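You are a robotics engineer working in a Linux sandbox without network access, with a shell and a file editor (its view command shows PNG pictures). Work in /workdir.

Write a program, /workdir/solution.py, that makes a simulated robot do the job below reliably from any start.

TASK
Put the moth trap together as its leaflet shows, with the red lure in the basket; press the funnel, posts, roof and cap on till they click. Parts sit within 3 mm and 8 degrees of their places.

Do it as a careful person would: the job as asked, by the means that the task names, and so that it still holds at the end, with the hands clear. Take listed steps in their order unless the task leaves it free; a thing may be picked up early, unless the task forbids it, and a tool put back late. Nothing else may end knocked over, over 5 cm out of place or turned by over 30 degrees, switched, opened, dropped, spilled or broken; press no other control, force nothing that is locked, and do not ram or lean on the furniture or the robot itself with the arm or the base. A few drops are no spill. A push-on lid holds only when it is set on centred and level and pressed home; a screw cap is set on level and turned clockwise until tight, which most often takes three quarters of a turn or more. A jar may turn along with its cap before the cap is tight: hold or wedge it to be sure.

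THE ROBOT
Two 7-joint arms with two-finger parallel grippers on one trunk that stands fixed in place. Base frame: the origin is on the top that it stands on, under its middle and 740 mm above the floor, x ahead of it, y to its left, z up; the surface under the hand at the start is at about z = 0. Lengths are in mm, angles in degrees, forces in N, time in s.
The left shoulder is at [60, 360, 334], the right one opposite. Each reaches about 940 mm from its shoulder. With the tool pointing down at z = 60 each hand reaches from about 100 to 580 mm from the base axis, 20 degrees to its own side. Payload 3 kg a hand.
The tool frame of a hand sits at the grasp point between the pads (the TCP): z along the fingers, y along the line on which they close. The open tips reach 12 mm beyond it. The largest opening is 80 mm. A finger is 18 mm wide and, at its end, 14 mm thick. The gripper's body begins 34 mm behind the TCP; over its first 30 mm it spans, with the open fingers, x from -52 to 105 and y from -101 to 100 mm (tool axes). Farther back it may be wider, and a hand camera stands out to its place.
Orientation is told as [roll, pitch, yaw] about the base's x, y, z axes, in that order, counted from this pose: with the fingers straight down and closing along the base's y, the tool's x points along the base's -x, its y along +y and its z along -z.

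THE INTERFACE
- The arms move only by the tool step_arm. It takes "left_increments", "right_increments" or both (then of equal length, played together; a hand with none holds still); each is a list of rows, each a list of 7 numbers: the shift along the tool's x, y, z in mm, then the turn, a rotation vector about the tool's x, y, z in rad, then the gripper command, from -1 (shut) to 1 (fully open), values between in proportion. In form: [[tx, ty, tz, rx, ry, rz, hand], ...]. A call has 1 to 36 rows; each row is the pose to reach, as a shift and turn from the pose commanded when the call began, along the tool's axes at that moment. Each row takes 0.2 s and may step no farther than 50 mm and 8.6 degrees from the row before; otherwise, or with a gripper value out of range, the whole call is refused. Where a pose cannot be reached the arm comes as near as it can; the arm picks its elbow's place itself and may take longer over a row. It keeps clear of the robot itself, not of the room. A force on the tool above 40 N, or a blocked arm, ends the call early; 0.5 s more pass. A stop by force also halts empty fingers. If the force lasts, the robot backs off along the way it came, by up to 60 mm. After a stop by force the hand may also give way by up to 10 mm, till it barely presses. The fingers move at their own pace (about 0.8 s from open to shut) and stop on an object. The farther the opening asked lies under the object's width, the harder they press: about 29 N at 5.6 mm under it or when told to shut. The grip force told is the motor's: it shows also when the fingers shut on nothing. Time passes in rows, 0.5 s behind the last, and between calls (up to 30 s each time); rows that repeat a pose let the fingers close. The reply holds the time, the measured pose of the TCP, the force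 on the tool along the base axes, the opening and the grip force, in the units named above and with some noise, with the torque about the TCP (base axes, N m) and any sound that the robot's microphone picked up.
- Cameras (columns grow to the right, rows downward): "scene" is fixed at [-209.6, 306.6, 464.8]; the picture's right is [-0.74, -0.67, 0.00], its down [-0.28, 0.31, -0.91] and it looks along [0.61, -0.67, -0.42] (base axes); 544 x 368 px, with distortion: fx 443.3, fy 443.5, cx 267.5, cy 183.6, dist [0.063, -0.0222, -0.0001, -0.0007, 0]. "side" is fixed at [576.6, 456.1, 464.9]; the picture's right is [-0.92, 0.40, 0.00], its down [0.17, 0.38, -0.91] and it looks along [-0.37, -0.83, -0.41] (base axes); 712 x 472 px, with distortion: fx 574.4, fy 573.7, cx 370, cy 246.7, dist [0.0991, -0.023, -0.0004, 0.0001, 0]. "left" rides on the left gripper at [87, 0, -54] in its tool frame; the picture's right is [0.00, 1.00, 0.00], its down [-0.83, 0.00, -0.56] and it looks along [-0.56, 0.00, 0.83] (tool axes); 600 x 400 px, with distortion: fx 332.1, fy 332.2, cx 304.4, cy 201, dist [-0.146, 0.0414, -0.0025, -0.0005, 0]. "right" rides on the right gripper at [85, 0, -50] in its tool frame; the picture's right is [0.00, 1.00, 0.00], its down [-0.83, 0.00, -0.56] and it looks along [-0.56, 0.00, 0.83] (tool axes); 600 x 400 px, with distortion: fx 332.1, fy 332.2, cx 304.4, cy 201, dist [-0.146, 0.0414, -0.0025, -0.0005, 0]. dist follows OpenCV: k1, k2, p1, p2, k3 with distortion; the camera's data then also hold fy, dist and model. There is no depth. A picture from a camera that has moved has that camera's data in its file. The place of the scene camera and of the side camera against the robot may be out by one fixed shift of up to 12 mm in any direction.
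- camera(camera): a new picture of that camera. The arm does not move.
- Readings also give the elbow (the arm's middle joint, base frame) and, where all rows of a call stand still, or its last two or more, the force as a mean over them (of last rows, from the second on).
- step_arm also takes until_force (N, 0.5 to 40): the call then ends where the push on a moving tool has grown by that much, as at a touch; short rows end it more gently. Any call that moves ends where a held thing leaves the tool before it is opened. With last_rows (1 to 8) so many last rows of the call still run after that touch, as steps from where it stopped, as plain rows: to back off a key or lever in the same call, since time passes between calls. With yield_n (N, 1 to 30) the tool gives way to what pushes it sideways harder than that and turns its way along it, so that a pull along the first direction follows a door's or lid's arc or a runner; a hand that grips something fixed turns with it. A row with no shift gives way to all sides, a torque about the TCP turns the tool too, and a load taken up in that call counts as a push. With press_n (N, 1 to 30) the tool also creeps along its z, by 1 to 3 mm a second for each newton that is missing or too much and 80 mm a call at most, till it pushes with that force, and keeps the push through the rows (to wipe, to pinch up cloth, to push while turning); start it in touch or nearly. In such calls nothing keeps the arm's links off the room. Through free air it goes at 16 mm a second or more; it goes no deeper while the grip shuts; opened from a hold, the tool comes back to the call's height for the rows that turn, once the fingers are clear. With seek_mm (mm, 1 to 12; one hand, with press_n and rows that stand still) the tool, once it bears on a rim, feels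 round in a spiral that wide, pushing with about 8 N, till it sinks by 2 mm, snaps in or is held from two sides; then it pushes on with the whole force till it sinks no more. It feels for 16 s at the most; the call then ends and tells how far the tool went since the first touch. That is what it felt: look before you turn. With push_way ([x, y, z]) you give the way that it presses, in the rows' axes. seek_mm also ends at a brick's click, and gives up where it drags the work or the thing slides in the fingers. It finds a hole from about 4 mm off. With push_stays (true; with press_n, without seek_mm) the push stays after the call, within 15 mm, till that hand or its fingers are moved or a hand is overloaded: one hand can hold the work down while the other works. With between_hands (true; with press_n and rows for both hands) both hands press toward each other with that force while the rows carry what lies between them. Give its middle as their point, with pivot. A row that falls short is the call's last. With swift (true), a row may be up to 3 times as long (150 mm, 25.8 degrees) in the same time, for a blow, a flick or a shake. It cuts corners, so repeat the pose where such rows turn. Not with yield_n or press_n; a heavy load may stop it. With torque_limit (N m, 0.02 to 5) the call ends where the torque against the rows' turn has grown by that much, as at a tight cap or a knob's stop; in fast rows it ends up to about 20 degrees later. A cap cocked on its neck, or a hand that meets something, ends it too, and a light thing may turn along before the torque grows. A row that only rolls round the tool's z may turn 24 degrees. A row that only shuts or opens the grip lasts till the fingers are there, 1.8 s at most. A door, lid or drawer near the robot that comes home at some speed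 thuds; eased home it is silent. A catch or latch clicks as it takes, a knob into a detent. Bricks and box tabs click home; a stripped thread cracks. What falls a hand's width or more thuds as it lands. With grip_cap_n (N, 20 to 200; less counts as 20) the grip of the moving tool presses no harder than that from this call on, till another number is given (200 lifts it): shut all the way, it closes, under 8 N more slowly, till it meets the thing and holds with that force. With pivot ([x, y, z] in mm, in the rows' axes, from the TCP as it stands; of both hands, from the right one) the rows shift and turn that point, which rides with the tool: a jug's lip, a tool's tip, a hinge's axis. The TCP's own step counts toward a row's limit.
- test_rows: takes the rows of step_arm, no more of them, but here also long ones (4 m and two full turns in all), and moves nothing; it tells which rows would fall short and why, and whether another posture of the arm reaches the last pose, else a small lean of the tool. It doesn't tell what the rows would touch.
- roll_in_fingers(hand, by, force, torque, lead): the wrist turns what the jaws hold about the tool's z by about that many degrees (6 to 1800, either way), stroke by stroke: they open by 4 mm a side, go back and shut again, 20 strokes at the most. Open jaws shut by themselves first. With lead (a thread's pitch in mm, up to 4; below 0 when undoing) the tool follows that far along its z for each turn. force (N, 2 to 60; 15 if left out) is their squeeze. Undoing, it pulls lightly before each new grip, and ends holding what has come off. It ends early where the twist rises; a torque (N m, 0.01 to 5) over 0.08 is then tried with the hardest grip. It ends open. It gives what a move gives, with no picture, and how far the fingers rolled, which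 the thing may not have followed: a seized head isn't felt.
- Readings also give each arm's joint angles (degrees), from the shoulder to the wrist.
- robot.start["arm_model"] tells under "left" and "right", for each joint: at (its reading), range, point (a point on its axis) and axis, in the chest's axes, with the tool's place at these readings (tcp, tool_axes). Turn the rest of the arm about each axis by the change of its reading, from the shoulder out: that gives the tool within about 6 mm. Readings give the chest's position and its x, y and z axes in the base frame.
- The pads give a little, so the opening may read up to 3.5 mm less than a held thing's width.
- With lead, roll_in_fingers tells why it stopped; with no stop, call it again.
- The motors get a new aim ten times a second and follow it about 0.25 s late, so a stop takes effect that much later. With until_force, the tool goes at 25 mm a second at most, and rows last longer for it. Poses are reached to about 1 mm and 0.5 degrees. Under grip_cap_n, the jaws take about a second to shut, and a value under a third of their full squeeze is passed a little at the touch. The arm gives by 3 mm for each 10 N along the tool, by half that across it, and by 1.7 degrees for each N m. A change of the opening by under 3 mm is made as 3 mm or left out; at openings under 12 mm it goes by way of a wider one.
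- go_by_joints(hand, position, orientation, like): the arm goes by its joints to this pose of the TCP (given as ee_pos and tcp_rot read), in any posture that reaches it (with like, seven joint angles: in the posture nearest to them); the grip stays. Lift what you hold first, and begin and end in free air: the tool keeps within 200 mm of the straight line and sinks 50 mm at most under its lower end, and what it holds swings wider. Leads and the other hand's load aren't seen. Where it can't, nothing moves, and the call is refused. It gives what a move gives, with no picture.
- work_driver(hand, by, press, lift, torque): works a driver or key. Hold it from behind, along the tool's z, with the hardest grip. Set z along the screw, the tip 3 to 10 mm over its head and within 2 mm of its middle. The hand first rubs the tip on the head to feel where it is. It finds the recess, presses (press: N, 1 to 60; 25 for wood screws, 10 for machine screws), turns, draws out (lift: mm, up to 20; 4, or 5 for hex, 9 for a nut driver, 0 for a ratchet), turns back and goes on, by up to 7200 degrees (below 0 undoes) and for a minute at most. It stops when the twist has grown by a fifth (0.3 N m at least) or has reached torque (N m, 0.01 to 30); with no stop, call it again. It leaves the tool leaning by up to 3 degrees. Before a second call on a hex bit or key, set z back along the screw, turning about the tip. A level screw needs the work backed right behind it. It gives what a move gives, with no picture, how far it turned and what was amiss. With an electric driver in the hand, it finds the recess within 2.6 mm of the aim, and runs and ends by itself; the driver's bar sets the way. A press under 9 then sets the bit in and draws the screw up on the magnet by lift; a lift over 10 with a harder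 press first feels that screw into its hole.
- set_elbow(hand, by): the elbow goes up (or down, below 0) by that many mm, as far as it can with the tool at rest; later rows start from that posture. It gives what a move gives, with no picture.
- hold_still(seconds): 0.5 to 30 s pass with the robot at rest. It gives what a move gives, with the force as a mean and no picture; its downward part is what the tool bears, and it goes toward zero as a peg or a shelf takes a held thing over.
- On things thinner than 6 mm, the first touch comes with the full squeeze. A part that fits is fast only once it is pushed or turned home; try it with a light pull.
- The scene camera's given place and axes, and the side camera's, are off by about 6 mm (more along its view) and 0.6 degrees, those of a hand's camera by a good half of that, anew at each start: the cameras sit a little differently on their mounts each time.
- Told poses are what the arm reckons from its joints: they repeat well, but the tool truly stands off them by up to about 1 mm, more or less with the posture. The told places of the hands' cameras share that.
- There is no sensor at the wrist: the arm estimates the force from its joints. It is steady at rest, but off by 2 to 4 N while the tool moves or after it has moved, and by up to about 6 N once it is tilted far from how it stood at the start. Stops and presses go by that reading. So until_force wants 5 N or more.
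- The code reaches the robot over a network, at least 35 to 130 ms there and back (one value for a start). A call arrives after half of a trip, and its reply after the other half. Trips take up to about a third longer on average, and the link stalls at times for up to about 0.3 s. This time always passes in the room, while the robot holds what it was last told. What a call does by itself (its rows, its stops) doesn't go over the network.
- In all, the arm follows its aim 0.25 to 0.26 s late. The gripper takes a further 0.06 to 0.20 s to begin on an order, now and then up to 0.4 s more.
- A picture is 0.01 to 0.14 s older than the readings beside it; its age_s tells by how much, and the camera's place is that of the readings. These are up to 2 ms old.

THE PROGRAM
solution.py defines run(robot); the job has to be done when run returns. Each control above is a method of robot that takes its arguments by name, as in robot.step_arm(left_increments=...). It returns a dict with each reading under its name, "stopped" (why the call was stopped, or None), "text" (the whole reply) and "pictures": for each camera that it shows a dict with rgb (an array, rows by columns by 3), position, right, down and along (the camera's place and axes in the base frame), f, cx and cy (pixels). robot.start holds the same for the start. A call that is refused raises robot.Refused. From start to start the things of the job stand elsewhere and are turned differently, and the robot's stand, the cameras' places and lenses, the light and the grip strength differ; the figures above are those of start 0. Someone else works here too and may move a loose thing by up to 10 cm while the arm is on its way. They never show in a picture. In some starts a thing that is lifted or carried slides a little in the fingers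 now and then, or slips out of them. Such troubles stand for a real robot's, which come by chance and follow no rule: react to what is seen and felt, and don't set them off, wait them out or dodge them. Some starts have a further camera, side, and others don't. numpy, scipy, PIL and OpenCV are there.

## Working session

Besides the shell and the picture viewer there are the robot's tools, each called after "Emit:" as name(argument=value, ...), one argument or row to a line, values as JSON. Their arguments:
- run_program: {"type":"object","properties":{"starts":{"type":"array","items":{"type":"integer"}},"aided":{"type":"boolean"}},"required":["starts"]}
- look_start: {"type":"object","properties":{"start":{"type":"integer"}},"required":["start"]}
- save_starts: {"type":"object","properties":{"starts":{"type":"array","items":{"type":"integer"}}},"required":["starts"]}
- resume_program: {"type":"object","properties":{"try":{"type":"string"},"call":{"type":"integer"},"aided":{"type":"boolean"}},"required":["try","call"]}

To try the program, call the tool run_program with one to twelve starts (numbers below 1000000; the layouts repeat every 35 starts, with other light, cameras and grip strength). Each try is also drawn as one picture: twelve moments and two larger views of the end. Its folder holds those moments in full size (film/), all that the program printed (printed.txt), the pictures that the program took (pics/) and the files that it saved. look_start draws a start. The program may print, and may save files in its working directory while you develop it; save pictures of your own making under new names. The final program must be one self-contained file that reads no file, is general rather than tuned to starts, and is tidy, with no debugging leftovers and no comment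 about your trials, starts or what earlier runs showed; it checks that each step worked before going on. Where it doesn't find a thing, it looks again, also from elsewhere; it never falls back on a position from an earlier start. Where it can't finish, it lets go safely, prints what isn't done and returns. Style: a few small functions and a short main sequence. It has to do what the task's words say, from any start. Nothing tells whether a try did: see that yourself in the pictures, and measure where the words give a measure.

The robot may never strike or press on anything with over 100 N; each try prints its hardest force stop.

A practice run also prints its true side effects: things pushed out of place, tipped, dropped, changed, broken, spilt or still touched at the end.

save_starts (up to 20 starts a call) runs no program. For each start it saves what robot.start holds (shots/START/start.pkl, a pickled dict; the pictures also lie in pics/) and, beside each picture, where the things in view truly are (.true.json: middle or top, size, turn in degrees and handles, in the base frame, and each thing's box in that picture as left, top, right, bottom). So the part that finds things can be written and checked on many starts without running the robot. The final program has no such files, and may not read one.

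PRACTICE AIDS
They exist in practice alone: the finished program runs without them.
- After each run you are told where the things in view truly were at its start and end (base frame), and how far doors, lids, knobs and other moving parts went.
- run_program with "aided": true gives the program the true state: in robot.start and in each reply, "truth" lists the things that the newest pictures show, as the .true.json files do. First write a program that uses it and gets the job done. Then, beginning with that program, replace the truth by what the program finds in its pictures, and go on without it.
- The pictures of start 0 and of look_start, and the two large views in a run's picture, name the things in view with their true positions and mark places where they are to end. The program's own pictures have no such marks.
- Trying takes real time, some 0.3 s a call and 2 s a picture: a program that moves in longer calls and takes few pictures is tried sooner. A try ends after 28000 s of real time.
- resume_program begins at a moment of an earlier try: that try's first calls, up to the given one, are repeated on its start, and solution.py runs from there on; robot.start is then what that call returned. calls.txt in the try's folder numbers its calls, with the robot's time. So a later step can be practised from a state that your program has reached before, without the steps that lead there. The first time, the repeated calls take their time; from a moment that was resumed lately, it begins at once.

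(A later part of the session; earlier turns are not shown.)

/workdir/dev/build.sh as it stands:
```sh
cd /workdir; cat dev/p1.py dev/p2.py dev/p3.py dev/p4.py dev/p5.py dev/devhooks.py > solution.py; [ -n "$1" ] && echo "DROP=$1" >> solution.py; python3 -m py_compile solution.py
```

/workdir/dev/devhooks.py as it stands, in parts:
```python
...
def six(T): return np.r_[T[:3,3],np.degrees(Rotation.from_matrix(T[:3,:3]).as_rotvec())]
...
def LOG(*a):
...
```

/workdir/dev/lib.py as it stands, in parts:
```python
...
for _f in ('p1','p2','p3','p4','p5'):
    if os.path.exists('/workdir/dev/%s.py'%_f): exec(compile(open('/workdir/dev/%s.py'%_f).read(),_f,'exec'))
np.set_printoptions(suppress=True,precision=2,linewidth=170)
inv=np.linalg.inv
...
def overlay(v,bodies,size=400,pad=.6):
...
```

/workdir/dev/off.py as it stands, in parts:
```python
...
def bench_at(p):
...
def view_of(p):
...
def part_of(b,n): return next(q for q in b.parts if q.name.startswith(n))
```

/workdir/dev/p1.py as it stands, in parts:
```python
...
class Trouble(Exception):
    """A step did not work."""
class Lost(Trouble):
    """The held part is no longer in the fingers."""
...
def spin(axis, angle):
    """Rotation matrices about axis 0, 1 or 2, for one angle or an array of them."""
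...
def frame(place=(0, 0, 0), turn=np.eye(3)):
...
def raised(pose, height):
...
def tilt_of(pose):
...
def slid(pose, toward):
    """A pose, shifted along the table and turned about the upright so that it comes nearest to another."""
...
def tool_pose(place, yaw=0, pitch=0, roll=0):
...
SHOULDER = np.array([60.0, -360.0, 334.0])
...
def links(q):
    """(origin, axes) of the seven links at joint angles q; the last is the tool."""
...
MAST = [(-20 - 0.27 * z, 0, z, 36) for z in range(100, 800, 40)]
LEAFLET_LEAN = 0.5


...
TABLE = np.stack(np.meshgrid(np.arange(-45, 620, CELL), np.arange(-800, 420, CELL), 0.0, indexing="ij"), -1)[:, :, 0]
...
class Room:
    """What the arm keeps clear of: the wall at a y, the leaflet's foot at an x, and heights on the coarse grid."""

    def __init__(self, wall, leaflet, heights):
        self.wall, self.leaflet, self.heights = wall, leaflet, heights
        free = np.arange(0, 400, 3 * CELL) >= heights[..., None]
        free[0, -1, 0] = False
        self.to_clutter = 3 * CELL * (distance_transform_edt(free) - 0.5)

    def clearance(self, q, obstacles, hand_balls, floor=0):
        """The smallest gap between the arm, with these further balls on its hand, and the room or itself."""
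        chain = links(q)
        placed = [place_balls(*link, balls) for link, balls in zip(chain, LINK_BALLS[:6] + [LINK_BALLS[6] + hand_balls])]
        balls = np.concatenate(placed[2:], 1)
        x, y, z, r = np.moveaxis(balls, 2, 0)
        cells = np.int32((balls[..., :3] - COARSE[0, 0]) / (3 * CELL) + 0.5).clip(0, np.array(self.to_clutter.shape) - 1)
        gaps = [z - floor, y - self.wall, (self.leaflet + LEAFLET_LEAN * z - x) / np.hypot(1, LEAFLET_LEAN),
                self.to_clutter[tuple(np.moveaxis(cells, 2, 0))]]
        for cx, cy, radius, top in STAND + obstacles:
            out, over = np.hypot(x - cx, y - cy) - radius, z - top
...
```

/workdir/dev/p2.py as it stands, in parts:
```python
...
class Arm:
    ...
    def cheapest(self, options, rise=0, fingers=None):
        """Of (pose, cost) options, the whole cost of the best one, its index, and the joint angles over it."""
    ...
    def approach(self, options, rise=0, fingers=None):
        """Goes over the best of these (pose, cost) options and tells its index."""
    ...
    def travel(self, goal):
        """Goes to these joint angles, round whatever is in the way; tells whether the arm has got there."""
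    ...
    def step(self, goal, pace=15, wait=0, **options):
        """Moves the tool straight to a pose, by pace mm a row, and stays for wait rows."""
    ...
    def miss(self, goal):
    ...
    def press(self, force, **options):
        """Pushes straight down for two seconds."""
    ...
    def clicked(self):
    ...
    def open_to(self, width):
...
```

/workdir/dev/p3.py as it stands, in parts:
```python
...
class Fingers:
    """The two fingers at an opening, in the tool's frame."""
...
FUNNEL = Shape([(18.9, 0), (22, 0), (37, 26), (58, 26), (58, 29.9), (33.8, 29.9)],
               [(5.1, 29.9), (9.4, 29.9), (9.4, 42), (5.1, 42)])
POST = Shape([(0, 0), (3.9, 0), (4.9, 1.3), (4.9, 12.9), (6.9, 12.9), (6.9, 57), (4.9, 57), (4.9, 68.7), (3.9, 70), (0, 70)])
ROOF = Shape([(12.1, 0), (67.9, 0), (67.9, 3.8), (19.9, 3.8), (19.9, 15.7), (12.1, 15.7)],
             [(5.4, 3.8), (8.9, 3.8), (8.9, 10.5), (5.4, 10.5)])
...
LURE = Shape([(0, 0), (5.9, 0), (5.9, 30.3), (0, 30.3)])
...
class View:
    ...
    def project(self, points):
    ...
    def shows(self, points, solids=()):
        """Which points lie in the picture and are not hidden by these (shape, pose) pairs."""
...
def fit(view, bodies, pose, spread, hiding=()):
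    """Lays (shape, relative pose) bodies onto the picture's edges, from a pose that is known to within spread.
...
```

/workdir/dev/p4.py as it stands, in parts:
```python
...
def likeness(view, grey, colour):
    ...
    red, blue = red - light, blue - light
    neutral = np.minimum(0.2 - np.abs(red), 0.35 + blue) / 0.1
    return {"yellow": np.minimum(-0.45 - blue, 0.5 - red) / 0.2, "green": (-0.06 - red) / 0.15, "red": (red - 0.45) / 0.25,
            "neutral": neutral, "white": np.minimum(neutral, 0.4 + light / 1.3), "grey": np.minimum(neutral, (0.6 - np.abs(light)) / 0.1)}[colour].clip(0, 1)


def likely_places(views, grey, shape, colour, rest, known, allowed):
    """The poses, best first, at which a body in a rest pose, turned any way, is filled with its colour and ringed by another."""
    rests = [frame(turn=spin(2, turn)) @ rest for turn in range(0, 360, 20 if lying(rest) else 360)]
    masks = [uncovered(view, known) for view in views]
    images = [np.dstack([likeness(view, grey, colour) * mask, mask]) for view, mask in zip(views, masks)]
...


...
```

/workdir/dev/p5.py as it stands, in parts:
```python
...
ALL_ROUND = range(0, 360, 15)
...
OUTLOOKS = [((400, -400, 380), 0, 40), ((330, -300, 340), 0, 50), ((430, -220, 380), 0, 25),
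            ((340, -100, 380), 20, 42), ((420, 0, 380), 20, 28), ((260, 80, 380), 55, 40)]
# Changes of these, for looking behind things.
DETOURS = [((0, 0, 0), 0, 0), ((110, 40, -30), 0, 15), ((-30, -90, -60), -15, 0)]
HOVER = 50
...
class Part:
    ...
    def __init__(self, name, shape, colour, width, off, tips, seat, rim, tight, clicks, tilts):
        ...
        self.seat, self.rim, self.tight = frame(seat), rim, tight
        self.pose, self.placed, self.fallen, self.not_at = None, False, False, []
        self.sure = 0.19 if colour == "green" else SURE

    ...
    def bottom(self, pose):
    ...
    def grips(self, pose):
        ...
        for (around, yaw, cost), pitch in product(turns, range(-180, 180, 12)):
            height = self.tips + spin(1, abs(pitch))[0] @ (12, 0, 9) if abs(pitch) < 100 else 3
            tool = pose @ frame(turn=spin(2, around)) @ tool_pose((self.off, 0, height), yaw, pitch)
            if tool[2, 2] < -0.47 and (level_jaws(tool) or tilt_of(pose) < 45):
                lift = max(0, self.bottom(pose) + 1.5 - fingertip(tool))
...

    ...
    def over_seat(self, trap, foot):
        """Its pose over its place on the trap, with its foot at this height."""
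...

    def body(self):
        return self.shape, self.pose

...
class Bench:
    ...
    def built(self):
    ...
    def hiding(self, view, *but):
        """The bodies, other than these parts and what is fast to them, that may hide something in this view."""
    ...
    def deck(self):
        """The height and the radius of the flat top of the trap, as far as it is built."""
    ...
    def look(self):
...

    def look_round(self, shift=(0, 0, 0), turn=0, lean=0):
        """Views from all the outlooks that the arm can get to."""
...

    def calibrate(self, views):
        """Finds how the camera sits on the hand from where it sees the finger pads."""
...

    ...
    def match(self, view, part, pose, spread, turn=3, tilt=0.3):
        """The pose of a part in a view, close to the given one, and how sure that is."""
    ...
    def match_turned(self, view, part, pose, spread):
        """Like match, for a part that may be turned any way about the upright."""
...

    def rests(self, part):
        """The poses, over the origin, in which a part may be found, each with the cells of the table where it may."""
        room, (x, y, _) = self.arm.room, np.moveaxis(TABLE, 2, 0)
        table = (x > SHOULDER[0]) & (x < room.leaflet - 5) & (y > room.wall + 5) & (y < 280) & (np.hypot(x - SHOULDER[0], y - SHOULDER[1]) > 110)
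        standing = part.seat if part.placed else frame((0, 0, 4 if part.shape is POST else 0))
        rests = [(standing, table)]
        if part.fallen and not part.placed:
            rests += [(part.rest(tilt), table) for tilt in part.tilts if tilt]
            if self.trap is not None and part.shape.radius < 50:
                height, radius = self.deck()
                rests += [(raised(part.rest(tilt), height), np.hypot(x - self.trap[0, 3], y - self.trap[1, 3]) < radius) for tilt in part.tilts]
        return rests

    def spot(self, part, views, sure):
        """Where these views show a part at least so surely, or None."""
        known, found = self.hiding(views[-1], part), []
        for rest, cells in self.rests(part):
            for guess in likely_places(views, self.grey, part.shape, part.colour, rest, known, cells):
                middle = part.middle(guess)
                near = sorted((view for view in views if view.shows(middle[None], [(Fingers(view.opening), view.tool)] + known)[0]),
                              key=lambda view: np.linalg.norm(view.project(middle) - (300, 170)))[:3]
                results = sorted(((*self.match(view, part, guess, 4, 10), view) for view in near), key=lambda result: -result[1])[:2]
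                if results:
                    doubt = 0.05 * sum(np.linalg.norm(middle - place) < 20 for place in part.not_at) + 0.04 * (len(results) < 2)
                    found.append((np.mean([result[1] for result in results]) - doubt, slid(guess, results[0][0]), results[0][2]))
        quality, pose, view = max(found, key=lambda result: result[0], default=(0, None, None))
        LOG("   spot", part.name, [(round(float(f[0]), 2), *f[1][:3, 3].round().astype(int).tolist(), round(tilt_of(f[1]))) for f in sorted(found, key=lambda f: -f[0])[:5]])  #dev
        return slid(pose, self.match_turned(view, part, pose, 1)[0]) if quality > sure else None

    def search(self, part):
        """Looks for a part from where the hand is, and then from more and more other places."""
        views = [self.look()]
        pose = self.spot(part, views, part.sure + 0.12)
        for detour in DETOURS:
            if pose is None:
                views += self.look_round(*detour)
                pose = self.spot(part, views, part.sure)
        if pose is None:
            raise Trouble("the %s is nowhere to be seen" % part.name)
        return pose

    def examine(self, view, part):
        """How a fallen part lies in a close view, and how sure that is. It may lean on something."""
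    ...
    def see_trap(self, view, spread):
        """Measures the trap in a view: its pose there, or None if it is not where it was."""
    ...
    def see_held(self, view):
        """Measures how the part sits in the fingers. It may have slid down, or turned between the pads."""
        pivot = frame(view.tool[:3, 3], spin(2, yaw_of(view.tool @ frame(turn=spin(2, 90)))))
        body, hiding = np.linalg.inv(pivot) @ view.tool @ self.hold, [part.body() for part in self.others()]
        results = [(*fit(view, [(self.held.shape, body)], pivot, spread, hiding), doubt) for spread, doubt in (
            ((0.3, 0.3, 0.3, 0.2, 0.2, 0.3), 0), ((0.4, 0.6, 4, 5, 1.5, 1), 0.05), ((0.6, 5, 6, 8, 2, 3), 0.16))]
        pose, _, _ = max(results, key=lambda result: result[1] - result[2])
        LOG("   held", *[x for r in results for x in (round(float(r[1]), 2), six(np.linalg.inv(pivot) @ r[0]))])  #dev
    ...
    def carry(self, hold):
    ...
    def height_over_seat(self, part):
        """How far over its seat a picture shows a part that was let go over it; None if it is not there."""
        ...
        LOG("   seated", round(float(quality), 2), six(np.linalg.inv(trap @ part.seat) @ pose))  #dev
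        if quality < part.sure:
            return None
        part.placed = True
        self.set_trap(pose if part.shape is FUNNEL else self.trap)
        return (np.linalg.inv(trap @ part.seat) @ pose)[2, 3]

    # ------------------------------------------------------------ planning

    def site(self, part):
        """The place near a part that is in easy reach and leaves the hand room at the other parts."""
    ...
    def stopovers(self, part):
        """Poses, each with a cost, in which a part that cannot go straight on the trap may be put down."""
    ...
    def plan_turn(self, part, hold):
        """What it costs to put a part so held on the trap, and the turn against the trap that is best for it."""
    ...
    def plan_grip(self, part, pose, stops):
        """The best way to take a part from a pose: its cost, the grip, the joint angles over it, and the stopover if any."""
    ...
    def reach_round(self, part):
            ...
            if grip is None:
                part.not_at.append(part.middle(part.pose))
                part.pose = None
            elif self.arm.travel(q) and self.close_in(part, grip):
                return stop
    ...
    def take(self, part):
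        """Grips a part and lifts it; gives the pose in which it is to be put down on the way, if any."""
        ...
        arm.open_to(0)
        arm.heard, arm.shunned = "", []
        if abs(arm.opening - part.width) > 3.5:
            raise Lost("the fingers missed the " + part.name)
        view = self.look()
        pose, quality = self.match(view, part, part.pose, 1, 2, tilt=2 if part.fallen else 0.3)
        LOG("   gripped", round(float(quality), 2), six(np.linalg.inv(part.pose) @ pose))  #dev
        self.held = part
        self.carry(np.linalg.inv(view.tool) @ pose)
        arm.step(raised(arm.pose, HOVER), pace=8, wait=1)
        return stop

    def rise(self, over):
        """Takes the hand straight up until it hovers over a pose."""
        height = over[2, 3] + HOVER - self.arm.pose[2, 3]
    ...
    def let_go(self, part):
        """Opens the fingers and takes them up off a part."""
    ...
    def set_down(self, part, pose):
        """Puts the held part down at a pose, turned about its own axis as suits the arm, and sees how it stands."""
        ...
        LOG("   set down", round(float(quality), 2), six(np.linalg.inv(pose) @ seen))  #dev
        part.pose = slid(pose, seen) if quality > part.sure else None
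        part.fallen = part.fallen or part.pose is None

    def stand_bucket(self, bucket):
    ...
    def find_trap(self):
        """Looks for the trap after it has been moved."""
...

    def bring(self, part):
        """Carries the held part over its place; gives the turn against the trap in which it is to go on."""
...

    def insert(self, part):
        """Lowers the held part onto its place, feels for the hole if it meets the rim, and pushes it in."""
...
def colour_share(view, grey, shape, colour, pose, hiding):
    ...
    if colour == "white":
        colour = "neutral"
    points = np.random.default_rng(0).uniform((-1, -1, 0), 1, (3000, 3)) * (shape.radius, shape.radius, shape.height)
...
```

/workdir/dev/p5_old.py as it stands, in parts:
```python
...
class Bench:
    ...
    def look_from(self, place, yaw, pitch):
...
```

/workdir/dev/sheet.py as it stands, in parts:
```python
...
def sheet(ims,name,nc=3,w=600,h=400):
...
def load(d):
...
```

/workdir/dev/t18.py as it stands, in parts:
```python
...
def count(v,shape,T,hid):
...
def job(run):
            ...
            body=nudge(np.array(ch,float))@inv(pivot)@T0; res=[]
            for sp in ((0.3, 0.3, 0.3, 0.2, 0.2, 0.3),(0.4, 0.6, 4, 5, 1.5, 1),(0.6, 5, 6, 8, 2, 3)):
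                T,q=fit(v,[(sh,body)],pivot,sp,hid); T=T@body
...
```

```bash
cd /workdir && for r in runs/01[235]_*; do grep -H "   held" $r/log.txt | python3 -c "
import sys,re,numpy as np
for l in sys.stdin:
    h=re.findall(r'(\d\.\d+) \[([^\]]*)\]',l.split('held')[1])
    if len(h)>1:
        q=[float(a) for a,b in h]
        if max(q)>q[0]+.17: print(l.split('/')[1], l.split('held')[1].strip()[:170])
"; done; grep -B1 -A1 "   held" runs/015_start125/log.txt | sed -n 4,8p | cut -c1-200
cat > dev/t17.py <<'E'
from off import *
ims=[]
for run in sorted(glob.glob('runs/015*'))+sorted(glob.glob('runs/013*')):
    P=load(run)
    for i,p in enumerate(P):
        if p['tag'].startswith('close_in') and len(ims)<8:
            b=bench_at(p)
            if len(b.built())==6 and not P[i+1]['tag'].startswith('close_in'):
                v=view_of(p); q=part_of(b,'red'); T,s=b.match(v,q,q.pose,1); ims.append(overlay(v,[(LURE,T)],400,1.0))
sheet(ims,'v/a.png',4,400,400)
E
python3 dev/t17.py
```

```text
012_start100 0.25 [ 0.3 -0.3  0.  -0.3 -0.2  0.4] 0.58 [-1.4  0.1 -0.3 -2.9 -0.1  1.2]
012_start101 0.26 [ 0.4  0.5  0.7 -0.5  0.1  0.5] 0.5 [ 2.9 -0.1  0.1 -2.5 -0.9 -2. ]
012_start102 0.3 [-0.1 -0.3  0.1 -0.6  0.1 -0. ] 0.49 [ 2.1 -0.2 -0.  -2.5  0.3 -2.9]
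012_start103 0.22 [ 0.1 -0.   0.1 -0.3 -0.1  0.1] 0.56 [-1.7  0.1 -0.1 -2.9  0.1  1.6]
012_start104 0.22 [ 0.1 -0.2 -0.1 -0.2 -0.2  0.2] 0.58 [-0.  -0.1  0.1 -3.4  0.5 -0.3]
012_start105 0.16 [ 0.3  0.1  0.3  0.  -0.   0. ] 0.44 [ 0.5  0.  -0.2 -2.9 -0.2  1.4]
012_start106 0.29 [-0.3 -0.2  0.1 -0.3 -0.3 -0.3] 0.62 [-0.   0.1 -0.4 -2.8  0.1 -0.7]
012_start107 0.26 [ 0.  -0.3  0.1 -0.  -0.   0.1] 0.56 [ 0.1  0.1 -0.3 -2.8  0.  -0.5]
012_start108 0.22 [ 0.5 -0.4  0.  -0.2 -0.1  0.4] 0.58 [-0.  -0.1  0.1 -3.7 -0.1 -0.7]
012_start109 0.22 [ 0.3  0.1  0.1 -0.1 -0.1  0. ] 0.5 [ 1.8  0.2 11.7 -1.2  0.9  1.6]
012_start111 0.24 [ 0.6  0.6 -0.  -0.4  0.5  0.4] 0.55 [-1.6  0.1  5.8 -0.5 -0.2  1.9]
013_start113 0.14 [-0.1  0.1 -0.2  0.  -0.2  0.1] 0.45 [ 1.6  0.3 -0.2  3.7 -0.2  1.6]
013_start115 0.22 [-0.1 -0.1  0.1 -0.  -0.2 -0.1] 0.54 [ 0.1 -0.2  0.2 -3.6  0.5 -0.5]
013_start116 0.39 [-0.4 -0.6 -0.1 -0.   0.1 -0.5] 0.68 [ 0.7 -0.5  0.3 -2.2  0.1 -3.6]
013_start116 0.0 [ 0.  0.  0. -0. -0. -0.] 0.73 [ 1.1  0.1 -0.8  0.5 -0.5 -0.3]
013_start117 0.18 [-0.3  0.  -0.3  0.  -0.  -0.1] 0.49 [-0.9  0.1 -0.1  0.   7.4 -0.1]
013_start118 0.27 [ 0.4 -0.6  0.  -0.3 -0.2  0.3] 0.62 [-0.2 -0.1  0.  -3.3 -0.1 -0.7]
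013_start121 0.41 [-0.5 -0.  -0.3  0.   0.2  0. ] 0.59 [-1.1 -0.   0.2  0.5  3.5 -1.9]
013_start122 0.18 [-0.3  0.2 -0.2  0.   0.   0.3] 0.48 [0.7 0.1 0.1 4.  1.  3.4]
015_start124 0.16 [ 0.3  0.1 -0.1 -0.1  0.1  0.2] 0.48 [ 0.4 -0.5 -0.7  0.4  3.7 -0. ] 0.45 [ 0.2 -3.8  0.   0.3  3.5  4.4]
015_start125 0.19 [ 0.3 -0.9  0.1 -0.   0.  -0.7] 0.46 [-0.1 -0.6  0.8  3.4  5.7 -1.3] 0.38 [ 0.1  0.6 -0.8  4.   5.3 -2.9]
015_start125 0.14 [-0.2  0.3 -0.3  0.1 -0.  -0.2] 0.51 [-0.3  0.  -7.1  0.1 -6.4  0.3] 0.52 [-0.4  0.3 -6.9  0.1 -6.6  0.5]
015_start126 0.33 [-0.  -0.4  0.3 -0.1  0.3  0.3] 0.52 [ 0.  -1.1  0.1  0.  -1.9 -0.2] 0.53 [ 0.  -1.6  0.2  0.  -2.  -0.9]
015_start127 0.32 [-0.3  0.1 -0.1 -0.1 -0.4 -0.1] 0.54 [ 0.2 -0.3  0.5 -0.1 -2.1 -0.4] 0.52 [-0.3 -2.9 -0.1  0.2 -2.3 -3. ]
015_start128 0.39 [ 0.1 -0.4 -0.2  0.  -0.2  0.3] 0.59 [ 0.   0.   0.1 -0.3 -2.1  1. ] 0.6 [ 0.1  0.4  0.3 -0.3 -2.1  1.4]
015_start129 0.25 [ 0.  -0.3  0.2  0.1 -0.1 -0.3] 0.48 [-0.  -0.3  0.5  0.4  3.3 -0.3] 0.47 [ 0.  -0.5  0.4  0.4  3.3 -0.2]
015_start130 0.22 [-0.5 -0.2 -0.   0.  -0.   0.1] 0.46 [-0.1 -0.5 -0.5  0.5 -3.4  1.1] 0.45 [-0.1  1.9 -0.5  0.4 -3.4  3.8]
015_start130 0.49 [-0.   0.   0.1  0.1 -0.1  0. ] 0.67 [-0.2 -1.4 -2.4 12.   1.7  0.2] 0.71 [-0.1 -1.9 -4.9 12.5  2.4 -0.7]
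015_start130 0.4 [ 0.2  0.2 -0.1  0.1  0.   0. ] 0.61 [ 0.2 -0.2  1.2  9.3  1.7  0.5] 0.65 [-0.1  4.1  9.   4.8  1.9  3. ]
015_start130 0.36 [ 0.2  0.1  0.1  0.  -0.1 -0. ] 0.49 [ 0.2  0.2  1.8  7.9  1.9 -0. ] 0.55 [-0.   3.3  5.8  4.6  1.8  0.6]
015_start130 0.23 [-0.1 -0.1  0.  -0.1  0.1 -0.1] 0.36 [-0.5  0.1  0.7 10.7  0.7 -0.3] 0.42 [ 0.1  3.3  6.4 12.1  1.6  0.3]
--
     pic 16 t136 HELD funnel d=[-0.3  2.7 12. ] tilt 7/0
   held 0.14 [-0.2  0.3 -0.3  0.1 -0.  -0.2] 0.51 [-0.3  0.  -7.1  0.1 -6.4  0.3] 0.52 [-0.4  0.3 -6.9  0.1 -6.6  0.5]
   trap 0.61 [ 0.1 -0.5  0.1 -0.2  0.1  0. ]
--
```

View /workdir/v/a.png

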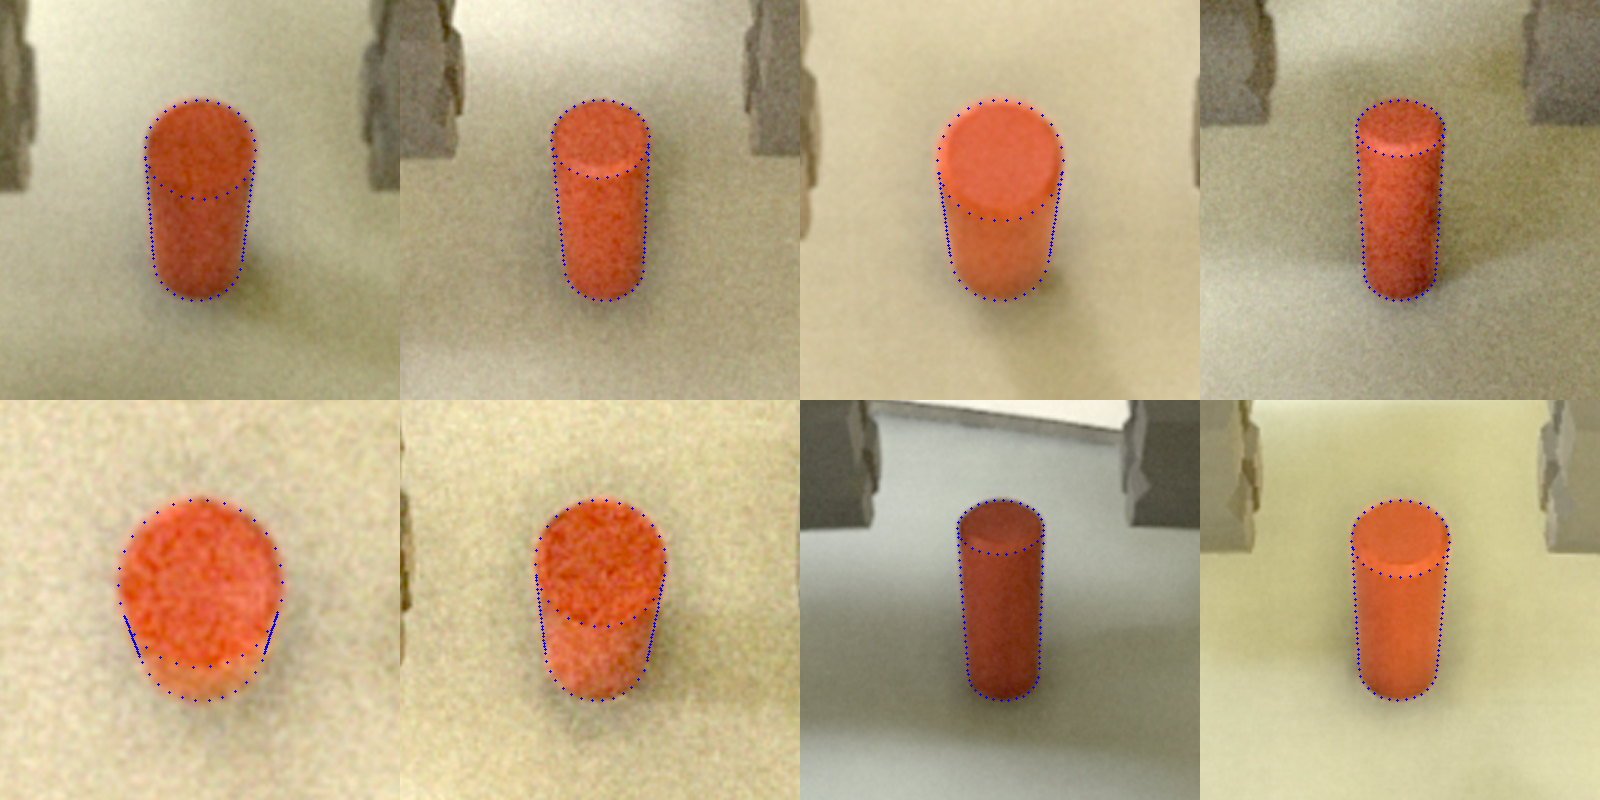

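```bash
cd /workdir && sed -i 's/for sp in ((0.3, 0.3, 0.3, 0.2, 0.2, 0.3),(0.4, 0.6, 4, 5, 1.5, 1),(0.6, 5, 6, 8, 2, 3)):/for sp in ((0.3, 0.3, 0.3, 0.2, 0.2, 0.3),(0.4,0.4,6,0.4,2,0.6),(0.4,0.6,0.6,5,2,1),(0.6, 5, 6, 8, 2, 3)):/' dev/t18.py && OMP_NUM_THREADS=1 OPENBLAS_NUM_THREADS=1 python3 dev/t18.py && cat > dev/t19.py <<'E'
import pickle,numpy as np,collections
R=pickle.load(open('v/held.pkl','rb'))
R=[r for r in R if r[5]<2.5 and r[6]<3]
def ev(name,score):
    tab=collections.defaultdict(list)
    for run,i,part,kind,pitch,d,tl,res in R:
        k=int(np.argmax([score(j,*x[:2]) for j,x in enumerate(res)])); q,n,xy,z,t=res[k]
        tab[kind,part.split()[-1]].append(xy>2 or abs(z)>3 or t>4.5)
    print(name)
    for kind in ('none','slide','turn'): print('  ',kind,' '.join('%s %d/%d'%(p,sum(tab[kind,p]),len(tab[kind,p])) for p in ('funnel','post','roof','basket','lure','cap')))
for m in ((0,.04,.05,.16),(0,.06,.06,.2),(0,.08,.08,.25)): ev(m,lambda j,q,n:q-m[j])
E
python3 dev/t19.py
```

```text
974
(0, 0.04, 0.05, 0.16)
   none funnel 0/57 post 1/118 roof 0/60 basket 0/57 lure 2/48 cap 0/39
   slide funnel 0/38 post 2/79 roof 0/40 basket 0/38 lure 1/32 cap 0/27
   turn funnel 0/38 post 1/79 roof 0/40 basket 0/38 lure 5/32 cap 0/27
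(0, 0.06, 0.06, 0.2)
   none funnel 0/57 post 0/118 roof 0/60 basket 0/57 lure 1/48 cap 0/39
   slide funnel 0/38 post 2/79 roof 0/40 basket 0/38 lure 1/32 cap 0/27
   turn funnel 0/38 post 1/79 roof 0/40 basket 0/38 lure 4/32 cap 0/27
(0, 0.08, 0.08, 0.25)
   none funnel 0/57 post 0/118 roof 0/60 basket 0/57 lure 1/48 cap 0/39
   slide funnel 0/38 post 2/79 roof 0/40 basket 0/38 lure 1/32 cap 0/27
   turn funnel 0/38 post 1/79 roof 0/40 basket 0/38 lure 4/32 cap 0/27
```

```bash
cd /workdir && cat > dev/sub.py <<'E'
def sub(f,a,b):
    f='/workdir/dev/%s.py'%f; s=open(f).read(); assert s.count(a)==1,(f,a,s.count(a)); open(f,'w').write(s.replace(a,b))
def between(f,a,z,b):
    f='/workdir/dev/%s.py'%f; s=open(f).read(); assert s.count(a)==1,(f,a,s.count(a)); i=s.index(a); j=s.index(z,i+1); open(f,'w').write(s[:i]+b+s[j:])
E
cd dev && python3 - <<'E'
from sub import *
# back wall
sub('p1','LEAFLET_LEAN = 0.5\n','LEAFLET_LEAN, LEAFLET_TO_WALL = 0.5, 195\n')
sub('p1','''                self.to_clutter[tuple''','''                self.leaflet + LEAFLET_TO_WALL - x, self.to_clutter[tuple''')
sub('p1','the wall at a y, the leaflet\'s foot at an x, and heights on the coarse grid.','the side wall at a y, the leaflet with its foot at an x, and heights on the coarse grid.')
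# colours
between('p4','    return {"yellow"','\n\n\ndef likely','''    return {"yellow": np.minimum(-0.45 - blue, 0.5 - red) / 0.2, "green": (-0.06 - red) / 0.15, "red": (red - 0.45) / 0.25,
            "pale": np.minimum(np.minimum(0.32 - red, 0.2 + red), 0.75 + blue) / 0.1,
            "white": np.minimum(neutral, 0.4 + light / 1.3), "grey": np.minimum(neutral, (0.6 - np.abs(light)) / 0.1)}[colour].clip(0, 1)''')
sub('p5','        colour = "neutral"','        colour = "pale"')
# pad-centred grips
sub('p5','''            height = self.tips + spin(1, abs(pitch))[0] @ (12, 0, 9) if abs(pitch) < 100 else 3
            tool = pose @ frame(turn=spin(2, around)) @ tool_pose((self.off, 0, height), yaw, pitch)
''','''            height = self.tips + 9 * spin(1, abs(pitch))[0].sum() if abs(pitch) < 100 else 6
            tool = pose @ frame(turn=spin(2, around)) @ tool_pose((self.off, 0, height), yaw, pitch) @ frame((0, 0, -PAD_MIDDLE))
''')
between('p5','# Changes of these, for','SURE = ','HOVER, PAD_MIDDLE = 50, 3\n')
sub('p5','self.pose, self.placed, self.fallen, self.not_at = None, False, False, []','self.pose, self.placed, self.fallen, self.was_at, self.not_at = None, False, False, [], []')
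sub('p5','''    def body(self):
''','''    def forget(self):
        """Notes that it is not where it was thought to be."""
        self.was_at.append(self.middle(self.pose)[:2])
        self.pose = None

    def doubt(self, place):
        """How much it speaks against a place that it is far from where the part was, or has been tried."""
        trail = np.linspace(self.was_at[:1], self.was_at[-1:], 10) if self.was_at else place[:2]
        away = np.linalg.norm(trail - place[:2], axis=-1).min()
        return max(0, away - 110) / 2000 + 0.06 * sum(np.linalg.norm(place - tried) < 20 for tried in self.not_at)

    def body(self):
''')
between('p5','    def look_round(self','    def calibrate','''    def look_from(self, choices):
        """A view from the best in each list of tool poses, as far as the arm can get there."""
        views = []
        for poses in choices:
            cost, _, q = self.arm.cheapest([(pose, 20 * (1 + pose[2, 2])) for pose in poses])
            if cost < 60 and self.arm.travel(q):
                views.append(self.look())
        return views

    def look_round(self):
        """Views of the whole table."""
        return self.look_from([[tool_pose(*outlook)] for outlook in OUTLOOKS[::-1 if self.arm.pose[1, 3] > -150 else 1]])

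    def look_about(self, place):
        """Slanting views of a place on the table from all its sides."""
        back = np.linalg.inv(self.mount @ frame((0, 0, 330)))
        return self.look_from([[frame((*place, 0), spin(2, side) @ spin(1, 148) @ spin(2, roll)) @ back for roll in range(0, 360, 30)]
                               for side in range(0, 360, 60)])

''')
between('p5','    def rests(self','    def examine','''    def rests(self, part):
        """The poses, over the origin, in which a part may be found, each with the cells of the table where it may."""
        room, (x, y, _) = self.arm.room, np.moveaxis(TABLE, 2, 0)
        table = (x > SHOULDER[0]) & (x < room.leaflet - 10) & (y > room.wall + 5) & (y < 220) & (np.hypot(x - SHOULDER[0], y - SHOULDER[1]) > 110)
        standing = part.seat if part.placed else frame((0, 0, 4 if part.shape is POST else 0))
        rests = [(standing, table)]
        if part.fallen and not part.placed:
            rests += [(part.rest(tilt), table) for tilt in part.tilts if tilt]
            if self.trap is not None and part.shape.radius < 50:
                height, radius = self.deck()
                rests += [(raised(part.rest(tilt), height), np.hypot(x - self.trap[0, 3], y - self.trap[1, 3]) < radius) for tilt in part.tilts]
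        return rests

    def spot(self, part, views, sure):
        """Where these views show a part at least so surely, or None."""
        known, found = self.hiding(views[-1], part), []
        for rest, cells in self.rests(part):
            level = [body for body in known if body[1][2, 3] + body[0].height > part.bottom(rest) + 30 or part.bottom(rest) < 50]
            for guess in likely_places(views, self.grey, part.shape, part.colour, rest, level, cells):
                middle = part.middle(guess)
                near = sorted((view for view in views if view.shows(middle[None], [(Fingers(view.opening), view.tool)] + known)[0]),
                              key=lambda view: np.linalg.norm(view.project(middle) - (300, 170)))[:3]
                results = sorted(((*self.match(view, part, guess, 4, 10), view) for view in near), key=lambda result: -result[1])[:2]
                if results:
                    quality = np.mean([result[1] for result in results]) - part.doubt(middle) - 0.04 * (len(results) < 2)
                    found.append((quality, slid(guess, results[0][0]), results[0][2]))
        quality, pose, view = max(found, key=lambda result: result[0], default=(0, None, None))
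        LOG("   spot", part.name, len(views), [(round(float(f[0]), 2), *part.middle(f[1]).round().astype(int).tolist(), round(tilt_of(f[1]))) for f in sorted(found, key=lambda f: -f[0])[:5]])  #dev
        return slid(pose, self.match_turned(view, part, pose, 1)[0]) if quality > sure else None

    def search(self, part):
        """Looks for a part from where the hand is, and then from more and more other places."""
        views = [self.look()]
        pose = self.spot(part, views, part.sure + 0.12)
        for place in [None, *part.was_at[:1], *part.was_at[1:][-1:], (330, -180) if self.trap is None else self.trap[:2, 3]]:
            if pose is None:
                views += self.look_round() if place is None else self.look_about(place)
                pose = self.spot(part, views, part.sure)
        if pose is None:
            raise Trouble("the %s is nowhere to be seen" % part.name)
        return pose

''')
between('p5','        results = [(*fit(view, [(self.held.shape, body)]','        pose, _, _ = max','''        mishaps = [((0.3, 0.3, 0.3, 0.2, 0.2, 0.3), 0), ((0.4, 0.4, 6, 0.4, 2, 0.6), 0.06),
                   ((0.4, 0.6, 0.6, 5, 2, 1), 0.06), ((0.6, 5, 6, 8, 2, 3), 0.2)][:2 if self.held.shape is LURE else 4]
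        results = [(*fit(view, [(self.held.shape, body)], pivot, spread, hiding), doubt) for spread, doubt in mishaps]
''')
sub('p5','''It may have slid down, or turned between the pads."""''','''It may have slid, turned, or both; too little of the lure shows for a turn."""''')
sub('p5','''                part.not_at.append(part.middle(part.pose))
                part.pose = None
            elif self.arm''','''                part.not_at.append(part.middle(part.pose))
                part.forget()
            elif self.arm''')
sub('p5','''            if quality < part.sure:
                part.not_at.append(part.middle(part.pose))
                pose = None
            elif np.linalg.norm((pose @ grip - planned)[:3, 3]) < leeway and (goal[:3, :3] * planned[:3, :3]).sum() > 2.9:
                arm.step(goal, pace=5 if height else 3, until_force=10)
            part.pose = pose
            if pose is None or arm.miss(goal) > 2.5:
''','''            if quality < part.sure:
                part.not_at.append(part.middle(part.pose))
                part.forget()
            else:
                part.pose = pose
                if np.linalg.norm((pose @ grip - planned)[:3, 3]) < leeway and (goal[:3, :3] * planned[:3, :3]).sum() > 2.9:
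                    arm.step(goal, pace=5 if height else 3, until_force=10)
            if part.pose is None or arm.miss(goal) > 2.5:
''')
between('p5','        arm.heard, arm.shunned = "", []','        arm.step(raised(arm.pose, HOVER), pace=8','''        view = self.look()
        results = [self.match(view, part, part.pose, spread, 2, tilt=2 if part.fallen else 0.3) for spread in (1, 4)]
        pose = results[int(results[1][1] > results[0][1] + 0.06)][0]
        LOG("   gripped", *[x for r in results for x in (round(float(r[1]), 2), six(np.linalg.inv(part.pose) @ r[0]))])  #dev
        if abs(arm.opening - part.width) > 3.5 or arm.miss(pose @ np.linalg.inv(part.pose) @ arm.pose) > 4.5:
            arm.shunned.append(arm.q)
            raise Lost("the fingers did not close well on the " + part.name)
        arm.heard, arm.shunned, part.was_at, part.not_at, self.held = "", [], [part.middle(pose)[:2]], [], part
        self.carry(np.linalg.inv(view.tool) @ pose)
''')
sub('p5','''        part.pose = slid(pose, seen) if quality > part.sure else None
        part.fallen = part.fallen or part.pose is None
''','''        part.pose, part.was_at = slid(pose, seen), []
        if quality < part.sure:
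            part.fallen = True
            part.forget()
''')
between('p5','    def bring(self','    def insert','''    def visit(self, goals, rise=0):
        """Goes over the best of these tool poses, given in the trap's frame, and sees the trap; gives its index and the view."""
        for _ in range(4):
            index, view = self.arm.approach([(self.trap @ goal, 0) for goal in goals], rise), self.look()
            if self.see_trap(view, 4) is not None:
                return index, view
            self.find_trap()
        raise Trouble("the trap is not to be made out")

    def bring(self, part):
        """Carries the held part over its place; gives the turn against the trap in which it is to go on."""
        for _ in range(4):
            before, (_, turn) = self.trap, self.plan_turn(part, self.hold)
            if turn is None:
                break
            goal = part.over_seat(np.eye(4), part.rim + 40) @ turn @ np.linalg.inv(self.hold)
            self.see_held(self.visit([goal @ frame((-max(0, part.shape.radius - 20), 0, 0))])[1])
            if np.linalg.norm((self.trap - before)[:2, 3]) < 15:
                return turn
        raise Trouble("the arm does not reach the trap with the " + part.name)

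''')
E
sed -n '/def press_on_top/,/def stand_back/p' p5.py; sed -n '/def find_trap/,/def visit/p' p5.py
```

```text
    def press_on_top(self, part, height):
        """Presses a part that sits at a height over its seat down with the fingertips."""
        arm, wide = self.arm, part.shape is FUNNEL
        arm.open_to(80 if wide else 8 if part.shape is ROOF else 0)
        yaws = [yaw + skew for yaw in (0, 180) for skew in (-30, 0, 30)] if wide else ALL_ROUND
        goals = [tool_pose((0, 0, (29.9 if wide else part.shape.height) + 12), yaw) for yaw in yaws]
        index = arm.approach([(part.pose @ goal, 0) for goal in goals], HOVER)
        if self.see_trap(self.look(), 2) is None:
            return
        arm.step(raised(part.pose @ goals[index], height + 8), pace=6, until_force=8)
        arm.step(raised(part.pose @ goals[index], -3), pace=2, until_force=6)
        for force in (12, 20, 27, 32, 32):
            if not arm.clicked():
                arm.press(force)
        self.rise(arm.pose)

    def mount_part(self, part):
        """Takes a part a step nearer to its seat: fetches it and puts it on, or presses it. Tells whether it is home."""
        if part.pose is None or np.linalg.norm((part.pose - self.trap @ part.seat)[:2, 3]) > 10:
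            stop = self.take(part)
            if stop is not None:
                self.set_down(part, stop)
                return False
            self.insert(part)
            self.let_go(part)
        height = self.height_over_seat(part)
        if height is None:
            part.pose, part.fallen = None, True
        elif height < 2.5 and (self.arm.clicked() or not part.clicks):
            return True
        else:
            self.press_on_top(part, max(height, 0))
        return False

    def persist(self, step, part):
        """Repeats a step until it tells that it has worked, also after the part got out of the fingers."""
        for _ in range(9):
            try:
                if step(part):
                    return
            except Lost as why:
                print("Again, as", why)
                self.let_go(part)
                part.fallen = True
                if self.trap is None or np.linalg.norm((part.pose - self.trap @ part.seat)[:2, 3]) > 10:
                    part.pose = None
        raise Trouble("the %s does not get home" % part.name)

    def stand_back(self):
    def find_trap(self):
        """Looks for the trap after it has been moved."""
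        top = [part for part in self.built() if part.shape.radius > 50][-1]
        pose = self.search(top)
        self.set_trap(pose if pose[:2, 0] @ self.trap[:2, 0] > 0 else pose @ frame(turn=spin(2, 180)))

    def visit(self, goals, rise=0):
```

```bash
cd /workdir/dev && python3 - <<'E'
from sub import *
between('p5','    def visit(self','    def insert','''    def bring(self, part):
        """Carries the held part over its place; gives the turn against the trap in which it is to go on."""
        for _ in range(4):
            _, turn = self.plan_turn(part, self.hold)
            if turn is None:
                raise Trouble("the arm does not reach the trap with the " + part.name)
            goal = part.over_seat(self.trap, part.rim + 40) @ turn @ np.linalg.inv(self.hold)
            self.arm.approach([(goal @ frame((-max(0, part.shape.radius - 20), 0, 0)), 0)])
            view = self.look()
            self.see_held(view)
            if self.see_trap(view, 4) is not None:
                return turn
            self.find_trap()
        raise Trouble("the trap is not to be made out")

''')
between('p5','    def press_on_top','    def persist','''    def hover(self, part):
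        """Holds the fingers over a part's place on the trap; gives the tool's pose, in the part's frame, for pressing on it."""
        wide = part.shape is FUNNEL
        self.arm.open_to(80 if wide else 8 if part.shape is ROOF else 0)
        yaws = [yaw + skew for yaw in (0, 180) for skew in (-30, 0, 30)] if wide else ALL_ROUND
        goals = [tool_pose((0, 0, (29.9 if wide else part.shape.height) + 12), yaw) for yaw in yaws]
        for _ in range(3):
            index = self.arm.approach([(self.trap @ part.seat @ goal, 0) for goal in goals], HOVER)
            if wide or self.see_trap(self.look(), 4) is not None:
                return goals[index]
            self.find_trap()
        raise Trouble("the trap is not to be made out")

    def press_on_top(self, goal, height):
        """Presses a part down with the fingertips, from a height over the tool pose at which it is home."""
        arm = self.arm
        arm.step(raised(goal, max(height, 0) + 8), pace=6, until_force=8)
        arm.step(raised(goal, -3), pace=2, until_force=6)
        for force in (12, 20, 27, 32, 32):
            if not arm.clicked():
                arm.press(force)
        self.rise(arm.pose)

    def at_seat(self, part):
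        return part.pose is not None and self.trap is not None and np.linalg.norm((part.pose - self.trap @ part.seat)[:2, 3]) < 10

    def mount_part(self, part):
        """Takes a part a step nearer to its seat: fetches it and puts it on, or presses it. Tells whether it is home."""
        def home(height):
            return height is not None and height < 2.5 and (self.arm.clicked() or not part.clicks)

        if not self.at_seat(part):
            stop = self.take(part)
            if stop is not None:
                self.set_down(part, stop)
                return False
            self.insert(part)
            self.let_go(part)
        if home(self.height_over_seat(part)):
            return True
        touch, height = self.hover(part), self.height_over_seat(part)
        if height is None:
            part.fallen = True
            part.forget()
        elif not home(height):
            self.press_on_top(part.pose @ touch, height)
        return home(height)

''')
sub('p5','''                if self.trap is None or np.linalg.norm((part.pose - self.trap @ part.seat)[:2, 3]) > 10:
                    part.pose = None
''','''                if not self.at_seat(part):
                    part.forget()
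''')
E
cd ..; sh dev/build.sh; cat > dev/t17.py <<'E'
from off import *
for run,i,n in (('015_start128',55,'basket'),('015_start131',47,'basket'),('015_start124',49,'basket')):
    p=load('runs/'+run)[i]; b=bench_at(p); v=view_of(p); b.look=lambda:v; print(b.height_over_seat(part_of(b,n)))
P=load('runs/015_start130'); b=bench_at(P[57]); q=part_of(b,'red'); q.fallen=True; q.was_at=[np.array([227,-256.]),np.array([439,-216.])]
for idx in ([57],range(57,64)):
    t0=time.time(); T=b.spot(q,[view_of(P[i]) for i in idx],.27); print(T is not None and q.middle(T),time.time()-t0)
q.pose=T; st=b.stopovers(q); b.plan_grip(q,T,st); b.plan_grip(q,T@frame((0,0,30.3),spin(1,180)),st)
b.arm.travel=lambda q:print(q.round(),links(q)[-1][0].round(),links(q)[-1][1][2,2].round(2)) or True; b.look=lambda:0
for pl in ((227,-256),(437,-213),(330,-180)): t0=time.time(); print(len(b.look_about(pl)),time.time()-t0)
print(len(b.look_round()))
p=load('runs/015_start124')[45]; b=bench_at(p); v=view_of(p); q=part_of(b,'basket')
for s in (1,4): T,ql=b.match(v,q,q.pose,s,2); print(ql,six(inv(q.pose)@T))
E
python3 dev/t17.py
```

```text
   trap 0.46 [-0.85 -0.52  0.97  0.05  0.   -0.11]
   seated 0.56 [-0.37  0.21  0.43  0.11 -0.96  0.05]
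0.43108357579632184
   trap 0.39 [ 0.38  0.1   0.35 -0.01  0.06  0.03]
   seated 0.51 [-0.16 -0.39  2.1   0.23  3.39 -0.04]
2.0995153894927796
   trap 0.14 [ 2.85  1.19  0.05 -0.12  0.29  0.94]
   seated 0.21 [ 0.16 -0.16 26.66  1.21  1.14 -0.06]
None
   spot red lure 1 [(0.51, 410, -214, 156, 90), (0.16, 425, -229, 165, 0), (0.15, 425, -214, 165, 0)]
[ 409.84 -213.94  155.7 ] 3.0778870582580566
   spot red lure 7 [(0.63, 408, -215, 156, 90), (0.46, 407, -224, 165, 0), (-0.12, 334, 114, 15, 0), (-0.14, 310, 158, 15, 0), (-0.15, 309, 176, 6, 90)]
[ 408.47 -215.08  155.7 ] 4.513010263442993
   plan 88.0 [ -9.93   0.    26.28 -55.62   0.   171.19] [ -44.  -18.   44.  158.   74.   72. -143.] False
   plan 270.0 [ 10.49   0.    -1.03   0.   120.    -0.  ] [  7. -20.   5. 161.  48.  44.  64.] ('stop', array([ 304.29, -105.29,    5.9 ]), 90)
[-60.  37. 156. 173. -30.  88.  40.] [ 104. -214.  198.] -0.7
[  4. -20.   3. 158.   1.  74. -62.] [ 311. -330.  209.] -0.85
[  31.  -31.    1.  166.  -15.   56. -113.] [ 320. -235.  217.] -0.96
[  62.  -27.    2.  166.  -32.   61. -104.] [ 249. -146.  209.] -0.85
[ 60. -20.  -5. 157.  -0.  74.  64.] [ 205. -146.  209.] -0.85
5 0.10110807418823242
[ 25. -29.   1. 165.   2.  46.  25.] [ 349. -213.  220.] -1.0
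[  5. -17.  -1. 153.  12.  56. -38.] [ 409. -304.  217.] -0.96
[  13.  -11.   -3.  150.   -4.   41. -107.] [ 481. -289.  220.] -1.0
[  34.   -2.  -16.  139.   -2.   40. -161.] [ 525. -213.  220.] -1.0
[  32.   -5.    1.  145.  -26.   37. -161.] [ 465. -122.  217.] -0.96
[ 34. -15.  -0. 154.   3.  41.  91.] [ 393. -137.  220.] -1.0
6 0.05878186225891113
[ 55. -34.  -0. 168. -12.  60.  37.] [ 237. -159.  217.] -0.96
[ -3. -29.   3. 167.  29.  66. -26.] [ 308. -290.  209.] -0.85
[ 20. -29.  -2. 166.  -4.  43. -98.] [ 374. -256.  220.] -1.0
[  27.  -16.    0.  155.   -1.   39. -152.] [ 418. -180.  220.] -1.0
[  45.  -15.   -6.  154.   -1.   39. -200.] [ 374. -103.  220.] -1.0
[ 48. -27.  -0. 164.   3.  42. 106.] [ 286. -104.  220.] -1.0
6 0.060075998306274414
[ -8. -11.   3. 123.  -3. 108.  -5.] [ 400. -400.  380.] -0.77
[  8. -14.  -0. 134.   6. 110.   7.] [ 330. -300.  340.] -0.64
[ 18. -13.  -1. 123.   7.  94.  16.] [ 430. -220.  380.] -0.91
[ 38.  -4.  -1. 116.  11. 109.  16.] [ 340. -100.  380.] -0.74
[ 52.   9. -12.  98.  11. 100.  19.] [420.   0. 380.] -0.88
[ 70.  14.  -8.  92.   7. 114.   7.] [260.  80. 380.] -0.77
6
0.2638608 [ 1.66 -0.68 -0.3   0.07 -0.03  0.46]
0.3498074 [ 6.56 -1.72  0.38 -0.14  0.05  0.59]
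```

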